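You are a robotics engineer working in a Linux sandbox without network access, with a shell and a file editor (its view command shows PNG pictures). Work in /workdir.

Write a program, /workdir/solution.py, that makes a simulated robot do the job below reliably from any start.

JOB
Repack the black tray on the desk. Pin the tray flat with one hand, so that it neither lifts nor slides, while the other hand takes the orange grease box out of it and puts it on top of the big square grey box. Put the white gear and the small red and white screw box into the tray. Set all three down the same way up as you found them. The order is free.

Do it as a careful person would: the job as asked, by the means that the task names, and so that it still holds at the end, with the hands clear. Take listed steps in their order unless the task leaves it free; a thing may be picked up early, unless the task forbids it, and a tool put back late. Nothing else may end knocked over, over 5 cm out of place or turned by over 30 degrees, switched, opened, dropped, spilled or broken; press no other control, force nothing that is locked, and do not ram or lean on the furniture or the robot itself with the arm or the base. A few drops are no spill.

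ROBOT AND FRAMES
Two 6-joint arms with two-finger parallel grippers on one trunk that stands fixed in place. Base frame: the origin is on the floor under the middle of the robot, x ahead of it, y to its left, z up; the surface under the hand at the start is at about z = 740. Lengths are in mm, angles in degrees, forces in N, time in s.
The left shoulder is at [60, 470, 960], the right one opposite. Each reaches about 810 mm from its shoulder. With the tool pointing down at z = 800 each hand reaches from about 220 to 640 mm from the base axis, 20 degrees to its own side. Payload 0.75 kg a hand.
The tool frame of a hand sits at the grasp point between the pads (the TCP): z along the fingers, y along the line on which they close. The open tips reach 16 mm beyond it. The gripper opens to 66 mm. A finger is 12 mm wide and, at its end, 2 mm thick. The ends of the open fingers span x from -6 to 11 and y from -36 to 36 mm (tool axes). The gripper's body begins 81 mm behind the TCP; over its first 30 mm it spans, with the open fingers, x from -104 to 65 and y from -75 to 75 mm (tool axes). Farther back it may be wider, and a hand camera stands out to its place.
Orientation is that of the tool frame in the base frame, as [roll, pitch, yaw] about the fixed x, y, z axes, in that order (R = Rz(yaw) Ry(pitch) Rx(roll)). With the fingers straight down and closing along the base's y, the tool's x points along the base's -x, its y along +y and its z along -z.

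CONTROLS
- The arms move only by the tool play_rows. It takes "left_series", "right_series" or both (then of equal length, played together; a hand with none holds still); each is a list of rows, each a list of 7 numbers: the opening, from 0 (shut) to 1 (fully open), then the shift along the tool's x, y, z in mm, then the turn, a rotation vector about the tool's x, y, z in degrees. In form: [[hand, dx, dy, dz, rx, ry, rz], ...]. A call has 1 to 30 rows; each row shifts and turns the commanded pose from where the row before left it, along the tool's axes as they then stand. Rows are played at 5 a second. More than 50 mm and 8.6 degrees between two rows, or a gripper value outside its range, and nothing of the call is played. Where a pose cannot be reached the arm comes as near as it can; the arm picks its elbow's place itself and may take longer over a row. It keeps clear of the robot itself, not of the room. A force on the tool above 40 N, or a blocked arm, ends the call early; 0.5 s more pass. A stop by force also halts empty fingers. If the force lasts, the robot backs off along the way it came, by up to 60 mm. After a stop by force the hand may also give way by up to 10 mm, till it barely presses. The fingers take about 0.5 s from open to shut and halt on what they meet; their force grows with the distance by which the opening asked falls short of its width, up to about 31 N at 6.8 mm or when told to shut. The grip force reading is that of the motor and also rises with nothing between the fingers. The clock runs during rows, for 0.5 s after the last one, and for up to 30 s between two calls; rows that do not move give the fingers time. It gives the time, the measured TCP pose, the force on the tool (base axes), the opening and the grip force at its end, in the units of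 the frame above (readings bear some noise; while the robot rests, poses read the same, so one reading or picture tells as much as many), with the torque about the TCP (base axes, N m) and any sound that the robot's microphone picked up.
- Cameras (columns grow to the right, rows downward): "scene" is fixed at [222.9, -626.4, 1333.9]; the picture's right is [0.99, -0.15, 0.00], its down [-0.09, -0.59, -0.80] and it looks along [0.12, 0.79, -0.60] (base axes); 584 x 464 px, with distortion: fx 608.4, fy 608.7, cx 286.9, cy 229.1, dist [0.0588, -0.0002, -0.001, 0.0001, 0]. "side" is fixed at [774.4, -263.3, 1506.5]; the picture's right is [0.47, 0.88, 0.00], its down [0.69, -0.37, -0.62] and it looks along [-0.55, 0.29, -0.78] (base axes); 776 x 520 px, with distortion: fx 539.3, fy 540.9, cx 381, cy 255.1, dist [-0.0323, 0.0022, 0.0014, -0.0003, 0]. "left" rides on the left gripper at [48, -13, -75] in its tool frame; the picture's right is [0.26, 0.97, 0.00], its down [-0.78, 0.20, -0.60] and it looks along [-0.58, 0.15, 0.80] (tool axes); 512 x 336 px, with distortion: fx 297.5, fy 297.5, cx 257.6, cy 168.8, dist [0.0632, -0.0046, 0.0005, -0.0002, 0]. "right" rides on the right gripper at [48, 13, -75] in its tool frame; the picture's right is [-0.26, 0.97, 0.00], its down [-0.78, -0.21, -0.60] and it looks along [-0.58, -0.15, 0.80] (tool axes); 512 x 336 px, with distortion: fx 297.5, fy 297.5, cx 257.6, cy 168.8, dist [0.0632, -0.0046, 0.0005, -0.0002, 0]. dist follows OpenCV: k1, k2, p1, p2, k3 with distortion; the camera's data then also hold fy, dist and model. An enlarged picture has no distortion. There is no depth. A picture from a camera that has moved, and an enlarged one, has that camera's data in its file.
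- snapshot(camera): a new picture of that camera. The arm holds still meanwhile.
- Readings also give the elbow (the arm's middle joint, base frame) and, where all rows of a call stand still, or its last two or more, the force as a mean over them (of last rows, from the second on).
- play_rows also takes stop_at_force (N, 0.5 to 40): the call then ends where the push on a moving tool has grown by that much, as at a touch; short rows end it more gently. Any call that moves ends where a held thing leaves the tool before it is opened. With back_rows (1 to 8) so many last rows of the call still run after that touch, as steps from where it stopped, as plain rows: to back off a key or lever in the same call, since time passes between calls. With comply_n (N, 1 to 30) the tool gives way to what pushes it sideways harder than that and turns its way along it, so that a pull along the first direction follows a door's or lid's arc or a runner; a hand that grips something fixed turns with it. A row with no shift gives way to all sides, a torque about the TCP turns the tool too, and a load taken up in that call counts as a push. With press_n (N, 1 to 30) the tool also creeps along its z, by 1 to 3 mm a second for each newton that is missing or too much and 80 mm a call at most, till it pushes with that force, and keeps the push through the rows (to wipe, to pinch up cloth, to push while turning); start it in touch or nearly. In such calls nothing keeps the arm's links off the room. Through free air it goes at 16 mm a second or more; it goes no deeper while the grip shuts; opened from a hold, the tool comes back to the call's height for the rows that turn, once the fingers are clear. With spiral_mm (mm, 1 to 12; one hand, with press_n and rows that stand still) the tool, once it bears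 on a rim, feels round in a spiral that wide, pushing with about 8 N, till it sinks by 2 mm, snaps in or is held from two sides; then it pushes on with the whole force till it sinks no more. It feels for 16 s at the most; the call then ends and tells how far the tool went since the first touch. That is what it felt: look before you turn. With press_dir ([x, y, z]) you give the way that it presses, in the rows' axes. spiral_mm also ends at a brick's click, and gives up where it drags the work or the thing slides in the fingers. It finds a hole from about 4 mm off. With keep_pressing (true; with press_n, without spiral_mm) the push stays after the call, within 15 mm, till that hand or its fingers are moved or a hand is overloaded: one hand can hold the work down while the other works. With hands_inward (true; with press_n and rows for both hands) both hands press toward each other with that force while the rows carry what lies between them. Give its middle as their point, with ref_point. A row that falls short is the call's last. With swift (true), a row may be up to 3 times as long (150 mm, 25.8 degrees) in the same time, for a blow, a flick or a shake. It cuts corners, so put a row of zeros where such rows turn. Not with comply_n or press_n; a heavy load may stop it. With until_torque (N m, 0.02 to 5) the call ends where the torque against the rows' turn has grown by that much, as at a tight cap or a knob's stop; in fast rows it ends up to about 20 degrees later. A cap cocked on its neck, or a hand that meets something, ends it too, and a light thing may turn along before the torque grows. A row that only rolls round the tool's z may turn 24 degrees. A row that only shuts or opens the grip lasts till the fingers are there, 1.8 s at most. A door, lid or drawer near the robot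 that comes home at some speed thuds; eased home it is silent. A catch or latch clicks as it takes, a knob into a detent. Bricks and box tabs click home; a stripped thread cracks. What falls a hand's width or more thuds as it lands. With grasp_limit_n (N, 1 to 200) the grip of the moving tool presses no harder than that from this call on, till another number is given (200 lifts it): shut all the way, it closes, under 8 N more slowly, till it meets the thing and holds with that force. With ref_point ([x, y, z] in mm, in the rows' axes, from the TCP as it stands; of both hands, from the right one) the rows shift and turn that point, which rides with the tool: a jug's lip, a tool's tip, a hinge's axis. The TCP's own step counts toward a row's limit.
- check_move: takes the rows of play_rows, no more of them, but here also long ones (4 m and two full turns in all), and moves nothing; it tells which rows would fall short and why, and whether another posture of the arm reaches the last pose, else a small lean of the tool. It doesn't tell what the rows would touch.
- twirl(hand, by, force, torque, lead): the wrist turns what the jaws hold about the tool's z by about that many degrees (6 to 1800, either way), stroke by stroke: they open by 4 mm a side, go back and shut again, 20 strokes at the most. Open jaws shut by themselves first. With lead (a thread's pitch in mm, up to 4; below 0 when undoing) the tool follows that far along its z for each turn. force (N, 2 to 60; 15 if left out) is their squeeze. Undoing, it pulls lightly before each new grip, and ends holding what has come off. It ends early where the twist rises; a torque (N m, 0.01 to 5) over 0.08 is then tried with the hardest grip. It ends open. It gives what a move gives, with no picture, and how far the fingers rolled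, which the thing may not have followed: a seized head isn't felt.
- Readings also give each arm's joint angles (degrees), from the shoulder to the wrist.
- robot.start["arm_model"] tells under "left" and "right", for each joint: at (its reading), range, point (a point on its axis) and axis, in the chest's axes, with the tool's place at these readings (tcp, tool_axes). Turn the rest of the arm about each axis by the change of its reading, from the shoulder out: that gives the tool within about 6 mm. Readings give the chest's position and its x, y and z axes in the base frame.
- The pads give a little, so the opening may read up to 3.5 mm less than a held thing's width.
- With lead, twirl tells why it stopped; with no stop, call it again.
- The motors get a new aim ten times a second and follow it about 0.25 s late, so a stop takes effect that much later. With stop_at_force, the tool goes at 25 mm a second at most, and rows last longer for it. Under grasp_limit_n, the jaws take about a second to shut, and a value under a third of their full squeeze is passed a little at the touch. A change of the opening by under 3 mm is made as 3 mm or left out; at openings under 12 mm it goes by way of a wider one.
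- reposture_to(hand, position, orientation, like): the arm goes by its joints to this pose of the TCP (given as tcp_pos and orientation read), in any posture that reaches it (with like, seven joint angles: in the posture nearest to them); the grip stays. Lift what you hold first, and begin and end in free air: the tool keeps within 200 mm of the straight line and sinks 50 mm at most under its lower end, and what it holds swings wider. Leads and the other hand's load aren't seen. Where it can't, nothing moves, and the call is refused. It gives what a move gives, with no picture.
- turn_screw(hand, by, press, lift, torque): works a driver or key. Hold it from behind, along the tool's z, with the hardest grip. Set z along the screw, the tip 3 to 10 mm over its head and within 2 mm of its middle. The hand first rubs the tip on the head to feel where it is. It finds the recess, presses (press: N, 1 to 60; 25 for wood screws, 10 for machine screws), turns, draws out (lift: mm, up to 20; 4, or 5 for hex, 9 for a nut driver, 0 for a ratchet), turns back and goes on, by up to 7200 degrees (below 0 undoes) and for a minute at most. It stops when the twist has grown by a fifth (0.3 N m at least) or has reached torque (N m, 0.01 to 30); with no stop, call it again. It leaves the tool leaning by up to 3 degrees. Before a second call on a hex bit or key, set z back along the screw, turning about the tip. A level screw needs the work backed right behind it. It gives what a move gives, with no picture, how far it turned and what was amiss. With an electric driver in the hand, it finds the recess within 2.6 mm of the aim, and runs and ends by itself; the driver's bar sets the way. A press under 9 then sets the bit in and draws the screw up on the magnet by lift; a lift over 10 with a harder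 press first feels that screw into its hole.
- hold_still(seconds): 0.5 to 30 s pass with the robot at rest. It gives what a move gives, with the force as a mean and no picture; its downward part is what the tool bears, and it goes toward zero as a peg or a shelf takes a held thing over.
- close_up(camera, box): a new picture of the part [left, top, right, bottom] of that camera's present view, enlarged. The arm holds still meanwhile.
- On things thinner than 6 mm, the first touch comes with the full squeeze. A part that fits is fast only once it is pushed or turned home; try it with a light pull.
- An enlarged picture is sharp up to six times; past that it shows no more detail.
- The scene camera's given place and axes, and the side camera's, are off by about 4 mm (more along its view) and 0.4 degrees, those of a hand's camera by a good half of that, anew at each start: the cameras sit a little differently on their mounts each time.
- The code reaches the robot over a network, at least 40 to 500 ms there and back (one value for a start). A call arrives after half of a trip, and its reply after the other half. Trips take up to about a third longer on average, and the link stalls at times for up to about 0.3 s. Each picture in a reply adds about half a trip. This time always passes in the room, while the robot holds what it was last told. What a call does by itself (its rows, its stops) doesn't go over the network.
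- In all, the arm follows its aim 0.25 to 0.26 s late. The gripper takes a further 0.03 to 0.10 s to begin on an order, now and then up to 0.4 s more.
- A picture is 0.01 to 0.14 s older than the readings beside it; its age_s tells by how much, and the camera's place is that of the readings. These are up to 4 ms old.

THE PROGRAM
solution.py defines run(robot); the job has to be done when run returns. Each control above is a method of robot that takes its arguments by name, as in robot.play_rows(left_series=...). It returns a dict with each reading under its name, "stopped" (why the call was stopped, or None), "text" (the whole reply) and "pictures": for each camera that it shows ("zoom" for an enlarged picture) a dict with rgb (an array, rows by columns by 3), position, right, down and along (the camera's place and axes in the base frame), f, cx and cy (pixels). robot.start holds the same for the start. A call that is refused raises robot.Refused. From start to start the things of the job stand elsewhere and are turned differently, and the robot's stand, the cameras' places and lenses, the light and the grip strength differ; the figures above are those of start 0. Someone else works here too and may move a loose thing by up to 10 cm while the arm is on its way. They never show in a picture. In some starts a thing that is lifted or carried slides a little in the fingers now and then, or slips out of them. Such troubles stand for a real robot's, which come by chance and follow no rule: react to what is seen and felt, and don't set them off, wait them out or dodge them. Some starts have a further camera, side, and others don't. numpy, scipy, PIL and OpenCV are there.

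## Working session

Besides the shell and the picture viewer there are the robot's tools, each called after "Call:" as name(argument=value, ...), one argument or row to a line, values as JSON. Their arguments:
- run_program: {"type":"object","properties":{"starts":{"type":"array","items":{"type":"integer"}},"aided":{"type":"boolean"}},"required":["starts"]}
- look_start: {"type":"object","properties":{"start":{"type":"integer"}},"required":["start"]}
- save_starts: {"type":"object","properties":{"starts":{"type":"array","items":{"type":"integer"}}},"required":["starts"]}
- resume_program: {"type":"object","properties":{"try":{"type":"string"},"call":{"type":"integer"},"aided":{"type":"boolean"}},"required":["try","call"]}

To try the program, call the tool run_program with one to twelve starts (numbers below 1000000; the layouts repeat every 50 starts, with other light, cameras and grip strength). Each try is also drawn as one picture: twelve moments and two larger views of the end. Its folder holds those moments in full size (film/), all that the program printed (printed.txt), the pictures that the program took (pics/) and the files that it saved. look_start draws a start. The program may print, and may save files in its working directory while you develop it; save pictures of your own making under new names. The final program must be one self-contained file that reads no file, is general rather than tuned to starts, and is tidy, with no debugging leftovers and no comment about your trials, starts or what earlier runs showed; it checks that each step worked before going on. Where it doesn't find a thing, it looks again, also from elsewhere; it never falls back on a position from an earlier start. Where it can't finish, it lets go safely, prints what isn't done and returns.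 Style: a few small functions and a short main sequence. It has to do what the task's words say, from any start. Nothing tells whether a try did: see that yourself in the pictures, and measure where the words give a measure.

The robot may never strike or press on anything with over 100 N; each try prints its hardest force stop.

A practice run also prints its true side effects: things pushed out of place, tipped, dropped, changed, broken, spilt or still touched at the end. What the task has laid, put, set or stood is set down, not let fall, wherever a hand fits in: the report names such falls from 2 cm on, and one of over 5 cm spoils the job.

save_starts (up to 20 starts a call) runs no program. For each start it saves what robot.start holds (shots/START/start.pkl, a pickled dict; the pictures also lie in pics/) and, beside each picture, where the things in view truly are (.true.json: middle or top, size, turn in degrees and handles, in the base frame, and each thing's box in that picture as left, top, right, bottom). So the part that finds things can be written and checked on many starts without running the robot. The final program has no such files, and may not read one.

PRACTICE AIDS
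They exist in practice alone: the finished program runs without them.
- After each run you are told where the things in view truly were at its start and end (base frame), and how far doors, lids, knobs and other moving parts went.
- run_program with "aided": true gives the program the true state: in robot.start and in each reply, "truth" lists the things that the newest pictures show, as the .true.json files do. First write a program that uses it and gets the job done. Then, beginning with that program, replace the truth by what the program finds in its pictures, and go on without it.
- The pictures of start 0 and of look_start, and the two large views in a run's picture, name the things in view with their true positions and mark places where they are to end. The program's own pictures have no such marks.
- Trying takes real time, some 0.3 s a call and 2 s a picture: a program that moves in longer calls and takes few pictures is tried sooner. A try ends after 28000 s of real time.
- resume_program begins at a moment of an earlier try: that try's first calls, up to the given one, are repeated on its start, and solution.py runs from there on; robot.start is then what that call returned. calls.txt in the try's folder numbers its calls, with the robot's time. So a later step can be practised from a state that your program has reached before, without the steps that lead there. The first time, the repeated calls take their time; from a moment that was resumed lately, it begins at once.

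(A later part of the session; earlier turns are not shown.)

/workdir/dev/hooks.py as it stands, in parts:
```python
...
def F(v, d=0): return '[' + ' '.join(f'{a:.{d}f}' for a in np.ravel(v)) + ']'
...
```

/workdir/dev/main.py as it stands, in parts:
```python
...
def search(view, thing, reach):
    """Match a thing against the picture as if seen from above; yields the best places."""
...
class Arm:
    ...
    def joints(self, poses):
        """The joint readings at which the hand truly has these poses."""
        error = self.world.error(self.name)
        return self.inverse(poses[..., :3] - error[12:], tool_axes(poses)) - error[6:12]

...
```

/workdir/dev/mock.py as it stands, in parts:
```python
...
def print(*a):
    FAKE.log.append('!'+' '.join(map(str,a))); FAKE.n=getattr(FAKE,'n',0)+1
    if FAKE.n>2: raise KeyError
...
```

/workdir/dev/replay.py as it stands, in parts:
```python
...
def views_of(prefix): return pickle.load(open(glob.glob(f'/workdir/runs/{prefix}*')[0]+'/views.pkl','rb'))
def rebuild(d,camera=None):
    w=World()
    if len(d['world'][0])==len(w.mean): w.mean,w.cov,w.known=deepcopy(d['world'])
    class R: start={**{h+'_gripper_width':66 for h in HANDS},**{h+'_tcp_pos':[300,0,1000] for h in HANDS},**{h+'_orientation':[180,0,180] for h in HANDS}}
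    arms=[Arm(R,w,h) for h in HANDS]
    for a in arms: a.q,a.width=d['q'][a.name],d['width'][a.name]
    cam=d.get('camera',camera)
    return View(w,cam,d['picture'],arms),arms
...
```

```bash
cd /workdir/runs; sed -n '5,75p' 018_start105/log.txt | grep -v PRINT | cut -c1-200 | sed 's/the force on the tool passed.*//' | head -64
```

```text
  1     0 see#5 scene tray 330 OK (0.89 0 0.81 0 0.00) at [536 75 740 90] err [-3.7 8.0 -0.1 0.4]
  2     8   move l [240 300 1020 -50 0 0] off [-0.9 0.3 1.4 -0.0 -0.3 0.7] F [10 -10 4] w 66.0 
  3    12   move r [240 -290 1020 50 0 0] off [-1.8 -1.1 1.6 -0.1 -0.0 0.8] F [8 10 2] w 66.0 
  3    12 grip l 66.0 -> 66.0 force 0.0
  4    14   move l [296 256 939 -60 0 -10] off [-0.6 1.1 -3.9 0.0 -0.0 -0.8] F [-10 10 -1] w 66.0 
  5    14 see#6 left grey box 130 OK (0.78 0 0.68 11 0.10) (0.78 1 0.95 0 0.09) at [333 220 740 151] j [-0.1 0.1 0.1 0.4 0.1 -0.0 0.0 -0.0 -0.6] err [-5.7 -2.1 -0.2 -5.7]
  6    16   move l [240 300 1020 -50 0 0] off [-0.4 1.1 2.7 -0.1 0.0 0.9] F [10 -10 3] w 66.0 
  6    16 grip r 66.0 -> 66.0 force 0.1
  7    20   move r [469 -63 868 60 0 20] off [0.7 -0.0 -10.6 0.1 0.6 -1.5] F [-13 -12 2] w 66.0 
  8    20 see#7 right grease box 130 OK (0.83 0 0.97 1 0.10) at [526 8 744 271] j [-0.2 0.0 0.0 0.9 0.7 0.4 -0.1 1.4 0.4] err [-3.6 2.5 0.1 1.0]
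  8    20 see#8 right tray 45 OK (0.72 0 0.98 1 0.00) at [536 72 740 91] j [-0.3 -0.0 0.0 1.2 0.8 0.5 -0.2 1.4 0.8] err [-4.0 5.3 -0.3 0.8]
  8    20 plan_pinned 5.4 pin [457 67 779 -69 60 -0] grasp [521 9 779 1 -5 21] land [328 218 815 16 0 21]
  9    35 grip r 0 -> 0.0 force 25.5
 11    44   move r [457 67 824 -69 60 -0] off [-1.7 0.1 0.4 0.6 0.4 0.6] F [-2 -3 5] w 0.0 
 12    46   move r [457 67 804 -69 60 -0] off [-1.3 -1.7 -2.5 0.9 -0.5 1.0] F [-7 -13 7] w 0.0 
 13    47   move r [457 67 789 -69 60 -0] off [0.4 -0.2 0.3 -0.1 -0.1 0.0] F [-6 -11 7] w 0.0 
 14    47 TRAY hover [540.0, 67.0, 756.0] -90.0 [740.0, 772.0] None [457.5 66.4 789.7 -69.3 59.9 0.0] [-6 -11 7] pic 14
 15    50 press {'right_mean force': [-0.71, 0.41, 5.46], 'right_still pressing with': 8}
 16    52 press {'right_mean force': [1.68, 3.06, 11.38], 'right_still pressing with': 8}
 16    52 press_down [456.7 63.1 775.6 -71.4 62.5 -2.7] F [2 4 12]
 17    52 TRAY pinned [540.0, 67.0, 756.0] -90.0 [740.0, 772.0] 8 [456.7 63.1 775.6 -71.4 62.5 -2.7] [2 4 12] pic 17
 18    54 grip l 50 -> 49.9 force 0.1
 19    60   move l [521 9 834 1 -5 21] off [-0.6 -3.1 -13.2 0.0 1.3 -1.3] F [-22 24 1] w 49.9 
 20    60 see#9 left grease box 0 OK (0.00 0 0.53 2 0.09) (0.00 1 1.00 0 0.09) at [526 4 744 264] j [-0.1 -0.1 0.1 0.5 0.2 0.0 0.0 0.0 -0.7] err [-4.3 -0.8 0.1 -5.5]
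 21    63 STOPPED stopped in row 7 (left hand): 
 22    65 grip l 59.9 -> 60.1 force 0.0
 23    67   move l [519 8 860 -6 -5 21] off [-3.0 0.4 -12.7 -0.1 0.3 -0.9] F [-2 3 -8] w 60.1 
 24    68 STOPPED stopped in row 3 (left hand): 
 25    73 TEXT right hand out of reach, approached as far as the arm can: row 18 (row 18: the arm would meet the other arm; short by 10.0 mm and 3.0 degrees)
 26    76   move r [240 -290 1020 50 0 0] off [192.3 154.6 33.3 72.9 -39.9 -31.4] F [10 15 1] w 0.0 
 27    78 grip l 66.0 -> 66.0 force 0.0
 28    82   move l [287 236 939 -40 0 -10] off [-1.2 -0.5 4.7 0.1 -0.1 0.9] F [11 -13 -2] w 66.0 
 29    82 see#10 left grey box 130 OK (0.77 0 0.97 2 0.10) at [334 220 740 152] j [-0.2 -0.1 0.1 0.8 0.6 0.4 -0.2 0.3 -0.9] err [-5.1 -2.4 0.0 -4.9]
 29    82 see#11 left grease box 45 OK (0.45 0 0.85 15 0.16) (0.45 1 1.00 0 0.12) at [503 -13 744 84] j [-0.2 -0.1 0.1 0.7 0.7 0.4 -0.2 0.3 -0.8] err [-27.3 -18.5 -0.0 -5.6]
 29    82 see#12 left tray 45 NO  
 30    85   move l [240 300 1020 -50 0 0] off [-1.6 0.7 0.8 0.1 0.0 0.0] F [9 -10 3] w 66.0 
 31    88 grip r 66.0 -> 66.0 force 0.1
 32    91   move r [458 -63 889 60 0 5] off [2.1 2.1 -1.4 0.3 -0.1 -0.1] F [-18 -18 -2] w 66.0 
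 33    91 see#13 right grease box 130 OK (0.73 0 0.94 12 0.15) at [522 5 744 89] j [-0.4 -0.1 -0.0 1.0 1.1 1.0 -1.0 0.4 0.7] err [-7.6 -0.2 0.0 -0.5]
 33    91 see#14 right tray 45 OK (0.59 0 1.00 3 0.00) at [535 70 739 91] j [-0.3 -0.2 -0.1 0.7 1.1 1.4 -1.1 0.2 0.3] err [-4.7 3.0 -0.7 0.6]
 33    91 plan_pinned 5.9 pin [456 85 779 111 -60 -0] grasp [518 6 779 -1 -5 21] land [337 233 815 -69 0 21]
 34   109 grip r 0 -> 0.0 force 26.1
 35   112   move r [456 85 824 111 -60 -0] off [-2.5 -1.3 -1.1 1.1 -0.3 -1.3] F [1 3 4] w 0.0 
 36   114   move r [456 85 804 111 -60 -0] off [2.9 0.9 1.4 -0.4 -0.1 0.6] F [-7 -12 8] w 0.0 
 37   116   move r [456 85 789 111 -60 -0] off [0.6 -0.3 0.8 0.1 0.0 -0.1] F [-7 -14 8] w 0.0 
 38   116 TRAY hover [540.0, 67.0, 756.0] -90.0 [740.0, 772.0] None [456.7 85.1 789.8 110.7 -60.0 -0.1] [-7 -14 8] pic 38
 39   118 press {'right_mean force': [1.02, 0.95, 5.27], 'right_still pressing with': 8}
 40   121 press {'right_mean force': [3.67, 5.57, 11.07], 'right_still pressing with': 8}
 40   121 press_down [455.6 82.0 778.7 109.3 -63.0 1.9] F [2 4 14]
 41   121 TRAY pinned [540.0, 67.0, 756.0] -90.0 [740.0, 772.0] 8 [455.6 82.0 778.7 109.3 -63.0 1.9] [2 4 14] pic 41
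 42   123 grip l 50 -> 49.9 force 0.0
 43   129   move l [518 6 834 -1 -5 21] off [1.8 -2.7 -12.3 0.1 0.8 -1.2] F [-21 26 1] w 49.9 
 44   129 see#15 left grease box 0 NO (0.00 0 0.51 1 0.52) (0.00 1 0.71 0 0.53) (0.00 2 0.64 1 0.51) 
 44   129 see#16 left grease box 30 OK (0.72 0 1.00 8 0.11) at [524 7 745 90] j [-0.8 -0.4 0.3 1.6 0.6 4.4 0.8 -0.1 -1.3] err [-5.8 2.2 0.5 -0.2]
 45   132 STOPPED stopped in row 6 (left hand): 
 46   133 grip l 59.9 -> 60.1 force 0.1
 47   136   move l [517 10 860 -0 -4 21] off [-1.6 -1.4 -5.4 -0.4 0.3 -0.6] F [-2 2 -8] w 60.1 
 48   139   move r [455 84 849 109 -63 2] off [1.0 6.6 20.0 1.5 0.3 -1.1] F [10 20 -10] w 0.0 
 49   142 TEXT right hand out of reach, approached as far as the arm can: row 9 (row 9: the arm would meet the other arm; short by 10.0 mm and 2.0 degrees)
 49   142   move r [240 -290 1020 50 0 0] off [125.8 357.4 -103.1 53.2 -56.3 9.6] F [3 10 -8] w 0.0 
 50   143 grip l 66.0 -> 66.0 force 0.1
 51   148   move l [296 256 940 -60 0 -10] off [-1.1 0.4 4.5 0.1 0.3 1.0] F [11 -13 -1] w 66.0 
 52   148 see#17 left grey box 130 OK (0.82 0 0.95 0 0.09) at [335 225 740 157] j [-0.8 -0.4 0.3 1.7 0.6 4.4 0.4 -0.1 -1.1] err [-3.8 3.4 0.1 -0.0]
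 52   148 see#18 left grease box 45 OK (0.39 0 1.00 1 0.07) at [524 7 744 90] j [-0.8 -0.3 0.3 1.6 0.4 4.4 0.4 0.5 -1.1] err [-5.7 1.9 0.5 -0.3]
```

```bash
cd /workdir/runs; sed -n '14,50p' 018_start118/log.txt | grep -v PRINT | cut -c1-200 | sed 's/the force on the tool passed.*//' ; sed -n '19,24p' 018_start105/calls.txt | cut -c1-400
```

```text
  7    17 grip r 66.0 -> 66.0 force 0.0
  8    21   move r [468 -63 869 60 0 20] off [-1.0 -1.9 -9.8 -0.2 0.3 -1.2] F [-13 -12 2] w 66.0 
  9    21 see#9 right grease box 130 OK (0.90 0 1.00 2 0.09) at [526 11 744 272] j [-1.1 -0.1 -0.1 3.6 0.2 0.6 -0.4 0.1 1.1] err [-3.9 5.7 0.1 2.0]
  9    21 see#10 right tray 45 OK (0.75 0 0.96 3 0.00) at [538 75 740 91] j [-1.3 -0.1 0.0 3.9 -0.3 1.3 -1.9 0.2 0.9] err [-2.0 8.4 -0.4 0.8]
  9    21 plan_pinned 5.8 pin [459 -21 782 61 -0 60] grasp [521 12 779 1 -5 21] land [319 94 816 4 0 21]
 10    28 grip r 0 -> 0.0 force 26.1
 11    31   move r [459 -21 827 61 -0 60] off [-0.6 -2.1 -1.6 0.1 -0.4 -0.4] F [1 0 3] w 0.0 
 12    32   move r [459 -21 807 61 -0 60] off [0.5 1.6 1.3 0.0 0.1 -0.2] F [-7 -9 7] w 0.0 
 13    34   move r [459 -21 792 61 -0 60] off [0.3 0.6 1.7 0.1 -0.1 0.5] F [-7 -6 8] w 0.0 
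 14    34 TRAY hover [540.0, 67.0, 756.0] -90.0 [740.0, 772.0] None [459.7 -20.6 793.3 60.8 -0.1 60.5] [-7 -6 8] pic 14
 15    36 press {'right_mean force': [-4.12, -3.09, 10.75], 'right_still pressing with': 8}
 16    38 press {'right_mean force': [-0.81, 0.05, 13.11], 'right_still pressing with': 8}
 16    38 press_down [462.9 -20.5 791.2 60.8 -0.6 62.7] F [-0 1 13]
 17    38 TRAY pinned [539.0, 67.0, 756.0] -90.0 [740.0, 772.0] 8 [462.9 -20.5 791.2 60.8 -0.6 62.7] [-0 1 13] pic 17
 18    39 grip l 50 -> 49.9 force 0.0
 20    47   move l [521 12 834 1 -5 21] off [-0.8 -2.0 -11.9 -0.4 1.3 -0.8] F [-24 28 1] w 49.9 
 21    47 see#11 left grease box 0 NO (0.00 0 0.27 0 0.54) (0.00 1 0.25 0 0.53) (0.00 2 0.27 0 0.54) 
 21    47 see#12 left grease box 30 OK (0.69 0 0.27 13 0.25) (0.69 1 0.94 0 0.12) at [554 36 744 264] j [1.3 -0.1 0.1 -0.9 -1.0 -1.6 -3.4 0.1 -0.7] err [-7.9 -7.9 0.3 0.8]
 22    49 STOPPED stopped in row 6 (left hand): 
 23    51 grip l 59.9 -> 60.0 force 0.1
 24    53   move l [524 15 860 -1 -4 20] off [-1.5 1.4 -13.9 0.2 0.7 -0.8] F [-4 4 -8] w 60.0 
 25    54   move l [524 15 860 -1 -4 20] off [1.0 -1.2 6.5 -0.3 -0.3 0.4] F [5 -5 -6] w 60.0 
 26    57   move r [463 -21 860 61 -1 63] off [4.4 2.5 21.0 -0.2 -0.2 0.1] F [8 7 -11] w 0.0 
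 28    65   move r [240 -290 1020 50 0 0] off [-1.2 -1.1 4.2 0.3 0.1 1.4] F [9 6 1] w 0.0 
 29    67 grip l 66.0 -> 66.0 force 0.0
 30    68 STOPPED stopped in row 3 (left hand): 
 30    68 grip l 66.0 -> 66.0 force 0.0
 30    68 grip l 66.0 -> 66.0 force 0.0
 31    69 STOPPED stopped in row 3 (left hand): 
 31    69 grip l 66.0 -> 66.0 force 0.0
 31    69 grip l 66.0 -> 66.0 force 0.0
 32    73   move l [301 -17 891 -80 0 5] off [2.5 1.2 -12.6 0.1 0.6 -0.8] F [13 -23 -3] w 66.0 
 33    73 see#13 left screw box 130 OK (0.89 0 1.00 4 0.12) at [329 -87 743 157] j [0.7 -0.0 0.2 -1.0 -1.2 -2.3 -2.7 0.2 -0.8] err [-1.8 4.0 -0.3 1.0]
 33    73 see#14 left gear 45 OK (0.88 0 0.77 2 0.11) (0.88 1 0.81 1 0.11) (0.88 2 0.92 1 0.11) at [423 -179 743 2] j [0.6 0.1 0.3 -1.0 -0.6 -2.2 -1.6 -0.2 -1.9] err [-7.0 19.2 0.3 3.6]
19 60.3 s play_rows
20 60.5 s snapshot
21 63.1 s play_rows
22 64.7 s play_rows
23 66.9 s play_rows
24 68.5 s play_rows
```

```bash
cd /workdir/runs; for s in 102 107 113 139; do grep -A3 "transfer grease" 018_start$s/log.txt | cut -c1-150; done; cd ../dev; cat > t_fr.py <<'EOF'
exec(open('replay.py').read()); import re
d=views_of('018_start102')[0]; v,arms=rebuild(d); A={a.name[0]:a for a in arms}
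for dd in sorted(glob.glob('/workdir/runs/018*')):
    R={'l':[],'r':[]}; J={}
    for l in open(dd+'/log.txt'):
        m=re.search(r'move (\w) \[(.*?)\] off \[(.*?)\] F \[(.*?)\] w \S+ ?(P?)',l)
        if m and not m[5]:
            p=np.array(m[2].split(),float)+np.array(m[3].split(),float); F=np.array(m[4].split(),float); q=A[m[1]].joints(p); h=303*np.sin(np.radians(q[2]-11.23)/2)
            R[m[1]].append((np.hypot(*F[:2])*h/1000,q[2],np.linalg.norm(F)))
        m=re.search(r'see#\d+ (left|right) .* j \[(.*?)\]',l)
        if m: J[m[1][0]]=m[2]
    print(dd[-3:],*[f"{k}: tau {np.sort(np.array(R[k])[:,0])[-3:]} minq {np.array(R[k])[:,1].min():.0f} maxF {np.array(R[k])[:,2].max():.0f} j[{J[k]}]" for k in 'lr'])
EOF
python t_fr.py
```

```text
 39    73 transfer grease box risk 4.3 done
 40    76   move r [409 34 830 20 2 62] off [-1.3 -2.9 -7.8 0.1 -1.8 -2.4] F [6 18 -11] w 0.0 
 41    83   move r [240 -290 1020 50 0 0] off [-2.1 -2.3 4.0 -0.4 0.2 1.4] F [9 11 3] w 0.0 
 42    84 grip l 66.0 -> 65.5 force 0.0
 40    85 transfer grease box risk 4.7 done
 41    88   move r [404 29 826 -103 43 -34] off [-1.4 -4.4 -7.5 1.5 -1.2 3.2] F [7 11 -10] w 0.0 
 43    98   move r [240 -290 1020 50 0 0] off [0.1 -1.1 5.9 -0.1 0.2 1.3] F [10 11 4] w 0.0 
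 44   100 grip l 66.0 -> 65.9 force 0.0
 38    74 transfer grease box risk 4.5 done
 39    77   move r [497 46 824 -18 54 3] off [-3.1 -5.4 -19.7 -1.8 -3.7 -2.1] F [14 14 -13] w 0.0 
 40    79   move r [497 46 824 -18 54 3] off [0.2 0.4 -0.2 -0.1 0.3 -0.2] F [15 14 -12] w 0.0 
 42    88   move r [240 -290 1020 50 0 0] off [-3.6 -2.0 5.2 -0.2 -0.0 1.7] F [8 10 6] w 0.0 
167   316 transfer grease box risk 4.7 done
168   319   move r [407 41 816 -108 42 -33] off [-3.8 -1.5 -7.9 2.7 -0.9 3.8] F [5 8 -9] w 0.0 
169   324   move l [240 300 1020 -50 0 0] off [-4.9 1.9 1.5 0.0 0.2 0.4] F [1 -3 -8] w 49.9 
171   333   move r [240 -290 1020 50 0 0] off [0.1 -0.6 4.2 -0.1 0.5 1.6] F [7 10 2] w 0.0 
102 l: tau [3.9 4.  4.1] minq 47 maxF 35 j[-2.1 0.4 -0.5 6.1 0.3 -1.1 0.3 2.7 3.1] r: tau [3.4 3.5 3.5] minq 72 maxF 22 j[-0.7 -0.1 0.0 2.7 -0.8 0.4 -2.2 -1.0 -0.1]
105 l: tau [3.9 3.9 3.9] minq 25 maxF 35 j[-0.7 -0.0 -0.2 1.8 0.7 5.1 -1.9 1.9 1.3] r: tau [3.1 3.3 3.4] minq 51 maxF 26 j[0.3 -0.5 0.2 -0.5 0.6 3.2 -0.7 1.9 -2.8]
107 l: tau [3.2 3.5 3.6] minq 48 maxF 29 j[0.4 0.5 0.2 -2.7 2.5 0.5 1.6 -1.6 0.5] r: tau [3.4 3.6 3.6] minq 44 maxF 32 j[-1.5 -0.2 0.0 5.5 -0.4 0.5 -4.5 -3.6 -4.3]
113 l: tau [3.3 3.3 3.5] minq 37 maxF 33 j[0.9 0.6 -0.0 -2.7 0.6 -1.0 -0.8 -1.2 -0.6] r: tau [3.1 3.1 3.3] minq 52 maxF 27 j[0.1 -0.0 -0.1 0.4 1.0 0.2 1.6 2.8 1.0]
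118 l: tau [3.9 4.  4. ] minq 28 maxF 37 j[0.3 1.1 -0.6 -0.5 -0.9 -3.6 -6.3 -0.9 6.4] r: tau [2.9 2.9 3. ] minq 48 maxF 25 j[-1.4 -0.3 0.1 3.2 -0.4 2.2 -2.4 1.6 -1.7]
127 l: tau [3.3 3.6 3.8] minq 44 maxF 29 j[-0.8 0.5 -0.1 2.0 1.9 0.3 4.9 -1.9 0.1] r: tau [3.1 3.1 3.1] minq 80 maxF 20 j[0.7 0.1 0.1 -2.5 0.0 -0.3 0.5 -0.0 -0.8]
132 l: tau [3.3 3.3 3.5] minq 11 maxF 33 j[-1.0 0.4 0.2 2.3 1.0 2.5 -0.4 0.5 1.5] r: tau [3.  3.  3.2] minq 63 maxF 23 j[0.3 -0.2 0.2 -0.2 -0.6 -0.5 -2.1 2.0 -3.9]
133 l: tau [3.1 3.2 3.2] minq 46 maxF 27 j[0.0 -0.1 0.3 -0.9 2.6 -0.8 5.2 -3.8 -0.2] r: tau [2.8 2.8 3. ] minq 58 maxF 21 j[2.5 0.2 0.0 -7.5 -0.4 -1.1 1.0 1.9 -0.9]
139 l: tau [3.4 3.5 3.6] minq 44 maxF 30 j[-0.5 0.2 0.0 1.7 -0.2 3.7 1.7 1.0 0.3] r: tau [3.4 3.5 3.6] minq 62 maxF 24 j[0.9 -0.1 -0.0 -1.6 -2.4 2.0 -3.5 2.0 -3.5]
147 l: tau [3.2 3.6 3.8] minq 19 maxF 36 j[-1.1 0.4 0.0 2.5 -0.1 2.4 -1.8 -6.6 -0.1] r: tau [3.1 3.1 3.3] minq 76 maxF 19 j[-1.0 -0.3 -0.0 2.8 -0.9 -0.4 -0.2 -2.0 -2.9]
```

```bash
cd /workdir/runs; awk '$1>=72 && $1<=122' 018_start105/log.txt | grep -v "PRINT\|grip . 66" | cut -c1-175 | sed 's/; the commanded.*//' | head -70
```

```text
 72   204   move r [458 63 848 109 -63 2] off [1.7 5.2 22.4 0.5 -0.4 -0.6] F [10 16 -9] w 0.0 
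 73   210   move l [240 300 1020 -50 0 0] off [-1.6 3.2 5.0 -0.0 0.1 1.3] F [9 -11 3] w 60.1 
 75   216   move r [346 -114 906 180 -0 -10] off [1.2 1.4 3.1 0.1 -0.8 -0.4] F [10 14 -3] w 66.0 
 76   216 see#23 right screw box 130 OK (0.83 0 1.00 1 0.15) at [307 -98 743 216] j [-0.0 -0.1 -0.1 0.5 0.5 1.9 -0.5 0.6 -0.7] err [-1.3 1.3 0.2 0.3]
 76   216 see#24 right gear 45 OK (0.81 0 0.63 1 0.04) (0.81 1 0.68 1 0.04) (0.81 2 0.95 3 0.04) at [353 -188 744 15] j [-0.1 0.1 0.0 0.7 0.3 2.0 -0.2 -0.6 -4.7] err [-0.5 2.5
 77   223   move r [307 -97 823 36 -0 -0] off [0.1 -0.7 -2.0 0.3 -0.1 -0.2] F [-1 -1 4] w 66.0 
 78   223 see#25 right screw box 0 OK (0.00 0 1.00 8 0.11) at [306 -97 742 216] j [-0.3 -0.3 -0.1 0.9 0.2 2.0 0.6 -1.3 -3.3] err [-2.2 1.6 -0.8 0.1]
 79   225   move r [306 -97 800 36 0 -0] off [-0.0 -0.1 -0.3 -0.5 -0.3 0.0] F [1 0 5] w 66.0 
 80   225 see#26 right screw box 0 OK (0.00 0 1.00 2 0.10) at [306 -97 742 216] j [-0.2 -0.4 -0.0 0.6 0.1 1.9 -0.5 -1.2 -2.7] err [-2.1 1.7 -1.0 0.1]
 81   227   move r [306 -97 788 36 0 -0] off [-0.4 0.6 0.7 0.2 0.6 0.3] F [0 3 5] w 66.0 
 82   228   move r [306 -97 780 36 0 -0] off [1.6 1.0 1.2 0.1 -0.1 -0.2] F [-6 -11 4] w 66.0 P
 83   230   move r [306 -97 772 36 0 -0] off [0.1 0.4 0.3 0.1 -0.1 -0.1] F [2 2 7] w 66.0 P
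 84   231   move r [306 -97 767 36 0 -0] off [-0.2 -0.3 -0.1 -0.1 -0.2 -0.3] F [0 2 5] w 66.0 P
 85   232 grip r 0 -> 49.4 force 33.1
 86   236 STOPPED stopped in row 8 (right hand): the held thing left the tool
 88   239   move r [308 -96 860 36 -0 -0] off [-1.3 -0.9 -1.5 -0.0 -0.1 -0.5] F [1 -0 -9] w 0.0 
 90   242   move r [268 -109 906 40 0 -10] off [-0.2 0.9 -1.4 0.2 0.1 0.1] F [2 1 -8] w 66.0 
 91   242 see#27 right screw box 130 OK (0.84 0 1.00 0 0.13) at [301 -90 743 -145] j [-0.2 -0.4 -0.0 0.6 0.2 1.9 -0.3 -1.2 -2.6] err [-4.3 3.8 -0.0 0.5]
 91   242 see#28 right gear 45 OK (0.72 0 0.64 9 0.17) (0.72 1 0.92 0 0.17) (0.72 2 0.85 1 0.18) at [347 -184 745 -15] j [-0.2 -0.4 -0.0 0.7 0.1 1.8 -0.3 -1.4 -2.7] err [-6.9 
 92   245   move r [300 -90 823 35 0 0] off [0.0 -2.2 -1.1 0.1 -0.3 -0.3] F [1 3 5] w 66.0 
 93   245 see#29 right screw box 0 OK (0.00 0 1.00 5 0.10) at [303 -91 742 -146] j [0.1 -0.4 0.0 -0.0 0.1 3.0 -0.9 -0.7 -2.9] err [-2.5 2.7 -0.5 -0.1]
 94   247   move r [303 -91 800 34 -0 0] off [-0.7 1.0 -0.5 -0.1 -0.1 0.1] F [0 2 6] w 66.0 
 95   247 see#30 right screw box 0 OK (0.00 0 1.00 1 0.10) at [303 -92 742 -146] j [0.1 -0.4 0.1 -0.1 0.1 3.1 -1.0 -0.4 -2.7] err [-2.3 2.4 -0.7 -0.1]
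 96   249   move r [303 -92 788 34 0 0] off [1.0 -0.8 -0.5 -0.0 -0.2 0.1] F [1 4 6] w 66.0 
 97   250   move r [303 -92 779 34 0 0] off [-1.6 -1.0 -1.0 -0.2 0.2 -0.6] F [-3 -5 5] w 66.0 P
 98   252   move r [303 -92 769 34 0 0] off [-1.1 -0.4 0.2 -0.1 0.3 -0.4] F [-0 -0 5] w 66.0 P
 99   253 grip r 0 -> 49.4 force 32.6
100   255   move r [303 -92 812 34 0 0] off [-0.8 1.0 -1.2 -0.0 0.3 -0.4] F [0 0 -11] w 49.4 
101   258 STOPPED stopped in row 9 (right hand): the held thing left the tool
102   260   move r [318 -68 860 65 0 0] off [-0.5 -0.3 -3.5 -0.2 0.2 -0.6] F [0 0 -8] w 0.0 
103   264   move r [240 -290 1020 50 0 0] off [-0.7 -2.7 3.0 -0.0 -0.2 1.2] F [8 9 2] w 0.0 
104   268   move l [290 2 892 -80 0 5] off [1.9 -0.9 -12.7 -0.0 -0.6 -1.6] F [-8 18 -0] w 66.0 
105   268 see#31 left screw box 130 OK (0.84 0 0.99 1 0.13) at [312 -69 743 -129] j [-0.8 -0.4 0.3 1.8 0.5 4.5 0.0 0.9 -1.2] err [-1.4 5.2 -0.3 -0.4]
105   268 see#32 left gear 45 OK (0.92 0 0.98 3 0.10) at [350 -185 745 -15] j [-0.7 -0.3 0.0 1.9 0.6 4.6 -1.0 0.4 -0.6] err [-3.9 4.8 1.9 3.6]
106   271   move l [314 -68 824 -129 0 21] off [2.1 -0.7 -2.0 0.1 0.2 -0.2] F [-17 26 1] w 66.0 
107   271 see#33 left screw box 0 OK (0.00 0 1.00 3 0.13) at [310 -74 742 -129] j [-0.5 -0.1 -0.1 1.7 0.8 5.1 -1.6 1.2 0.5] err [-2.6 0.2 -0.7 -0.0]
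108   273   move l [314 -69 801 -129 0 21] off [-1.1 1.4 1.4 -0.2 0.0 -0.1] F [3 -5 5] w 66.0 
109   273 see#34 left screw box 0 OK (0.00 0 1.00 0 0.12) at [310 -74 742 -129] j [-0.5 -0.1 -0.1 1.7 0.7 5.1 -1.6 1.3 0.7] err [-2.6 0.2 -0.7 -0.0]
110   275   move l [314 -69 789 -129 0 21] off [-0.2 -0.9 -1.5 0.2 -0.1 0.1] F [-15 23 6] w 66.0 
111   277   move l [314 -69 779 -129 0 21] off [0.6 0.3 1.2 -0.1 -0.1 0.2] F [3 -4 4] w 66.0 P
112   278   move l [314 -69 771 -129 0 21] off [-0.4 2.1 -0.6 -0.3 -0.4 -0.0] F [-3 6 5] w 66.0 P
113   280 grip l 0 -> 49.4 force 33.1
114   282   move l [314 -69 813 -129 0 21] off [-2.9 2.6 -6.9 -0.6 -1.1 -0.1] F [-3 3 -10] w 49.4 
116   292   move l [522 106 814 15 0 21] off [-3.3 -0.3 -2.7 0.7 -0.6 -0.8] F [22 -20 -8] w 49.4 
117   292 see#35 left screw box 0 OK (0.00 0 0.96 0 0.14) at [524 108 781 16][-1 3] j [-0.5 -0.1 -0.1 1.7 0.7 5.1 -1.6 1.2 0.7] err [-5.1 0.9 3.5 -0.0] TILTED [778.0, 807.0]
117   292 see#36 left tray 130 NO  
118   296   move l [521 104 789 15 0 23] off [1.1 -1.7 6.1 -0.3 -0.4 0.3] F [1 -2 5] w 49.4 
119   297   move l [521 104 786 15 0 23] off [1.0 0.9 0.3 0.2 -0.3 0.0] F [4 -5 4] w 49.4 P
120   299   move l [521 104 777 15 0 23] off [1.5 0.7 1.4 0.4 -0.2 -0.1] F [-17 18 6] w 49.4 P
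121   300   move l [521 104 770 15 0 23] off [3.4 -0.5 7.9 0.1 -0.4 0.7] F [3 -4 9] w 49.4 P
122   301   move l [524 103 778 15 0 24] off [0.1 -0.1 -0.1 -0.1 0.1 0.1] F [-2 1 6] w 49.4 
```

```bash
cd /workdir/runs; for a in "132 1[0-4]" "127 \(19\|2[0-2]\)" "147 3[0-3]" "139 \([6-9]\|4[2-5]\)"; do set -- $a; echo == $1; grep "see#$2 " 018_start$1/log.txt | cut -c1-200 | sed 's/ j \[[^]]*\]//'; done
```

```text
== 132
  8    21 see#10 right tray 45 OK (0.70 0 1.00 1 0.00) at [539 70 740 89] err [-0.8 2.6 -0.2 -0.6]
 20    55 see#11 left grease box 0 NO (0.00 0 0.23 0 0.42) (0.00 1 0.22 0 0.43) (0.00 2 0.54 3 0.41) 
 20    55 see#12 left grease box 30 NO  
 30    76 see#13 left grey box 130 OK (0.76 0 1.00 1 0.08) at [338 159 740 191] err [-0.3 1.0 0.3 -0.2]
 35    91 see#14 right grease box 130 OK (0.61 0 0.19 2 0.39) (0.61 1 0.94 1 0.10) at [560 68 744 264] err [-0.6 0.5 0.4 0.1]
== 127
 48   109 see#19 left screw box 0 NO (0.00 0 0.17 0 0.52) (0.00 1 0.45 0 0.53) (0.00 2 0.39 1 0.53) 
 48   109 see#20 left screw box 30 NO  
 51   116 see#21 left screw box 130 OK (0.81 0 0.04 0 0.49) (0.81 1 1.00 1 0.14) at [337 -75 743 160] err [1.1 -4.7 -0.3 -0.1]
 51   116 see#22 left gear 45 OK (0.90 0 0.94 1 0.05) at [282 -148 744 -1] err [0.1 -3.3 0.6 4.2]
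== 147
 94   181 see#30 left gear 0 NO (0.00 0 1.00 3 1.00) (0.00 1 0.95 1 1.00) (0.00 2 1.00 1 1.00)  TILTED [740.0, 763.0]
 94   181 see#31 left gear 30 NO   TILTED [740.0, 763.0]
 98   189 see#32 left gear 130 OK (0.85 0 0.94 1 0.08) at [346 -23 743 30] err [2.7 -0.6 2.7 3.8] TILTED [740.0, 763.0]
100   194 see#33 left gear 0 OK (0.00 0 0.85 4 0.07) at [346 -23 743 30] err [3.0 -1.1 2.6 3.7] TILTED [740.0, 763.0]
== 139
  2     0 see#6 side screw box 330 OK (0.84 0 1.00 0 0.14) at [359 -131 743 215] err [-0.3 13.7 0.0 0.3]
  6    15 see#7 left grey box 130 OK (0.84 0 0.96 6 0.10) at [267 218 740 27] err [-8.0 2.2 0.2 -0.4]
  6    15 see#8 left grease box 45 OK (0.69 0 0.94 4 0.12) at [486 180 744 85] err [-2.9 0.4 0.1 -0.7]
  9    21 see#9 right tray 130 NO  
106   196 see#42 left gear 0 NO (0.00 0 0.16 1 0.27) (0.00 1 0.14 0 0.27) (0.00 2 0.19 0 0.27) 
106   196 see#43 left gear 30 NO  
110   204 see#44 left gear 130 OK (0.61 0 0.03 0 0.26) (0.61 1 0.91 0 0.09) at [256 -40 744 -2] err [4.1 0.6 1.3 3.9]
110   204 see#45 left screw box 45 OK (0.44 0 1.00 0 0.12) at [460 106 743 86] err [1.4 -2.6 -0.9 -0.6]
```

```bash
cd /workdir/runs; python - <<'EOF'
import cv2,numpy as np
fs=['018_start147/see30.jpg','018_start147/see33.jpg','018_start139/see09.jpg','018_start139/see11.jpg','018_start105/see36.jpg','018_start102/see20.jpg']
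ims=[cv2.imread(f) for f in fs]; cv2.imwrite('/workdir/dev/v.png',np.vstack([np.hstack(ims[:3]),np.hstack(ims[3:])]))
EOF
grep -B3 "see#30 \|see#33 " 018_start147/log.txt | grep move | cut -c1-150; grep -B1 "see#9 \|see#11 " 018_start139/log.txt | cut -c1-150
```

```text
 93   181   move l [337 -27 815 30 -0 35] off [0.7 -0.4 1.1 0.1 -0.2 -0.0] F [-6 21 4] w 66.0 
 99   194   move l [344 -26 816 60 -0 14] off [0.1 1.8 -3.3 -0.0 0.3 0.1] F [5 -10 3] w 66.0 
  8    21   move r [379 2 913 60 0 20] off [1.1 -5.2 -12.6 0.4 -0.0 -1.2] F [-10 -14 -1] w 66.0 
  9    21 see#9 right tray 130 NO  
--
 11    25   move r [380 3 913 60 0 20] off [-1.5 0.8 -0.9 -0.3 -0.1 -0.2] F [1 -1 -9] w 66.0 
 12    25 see#11 right tray 130 NO  
```

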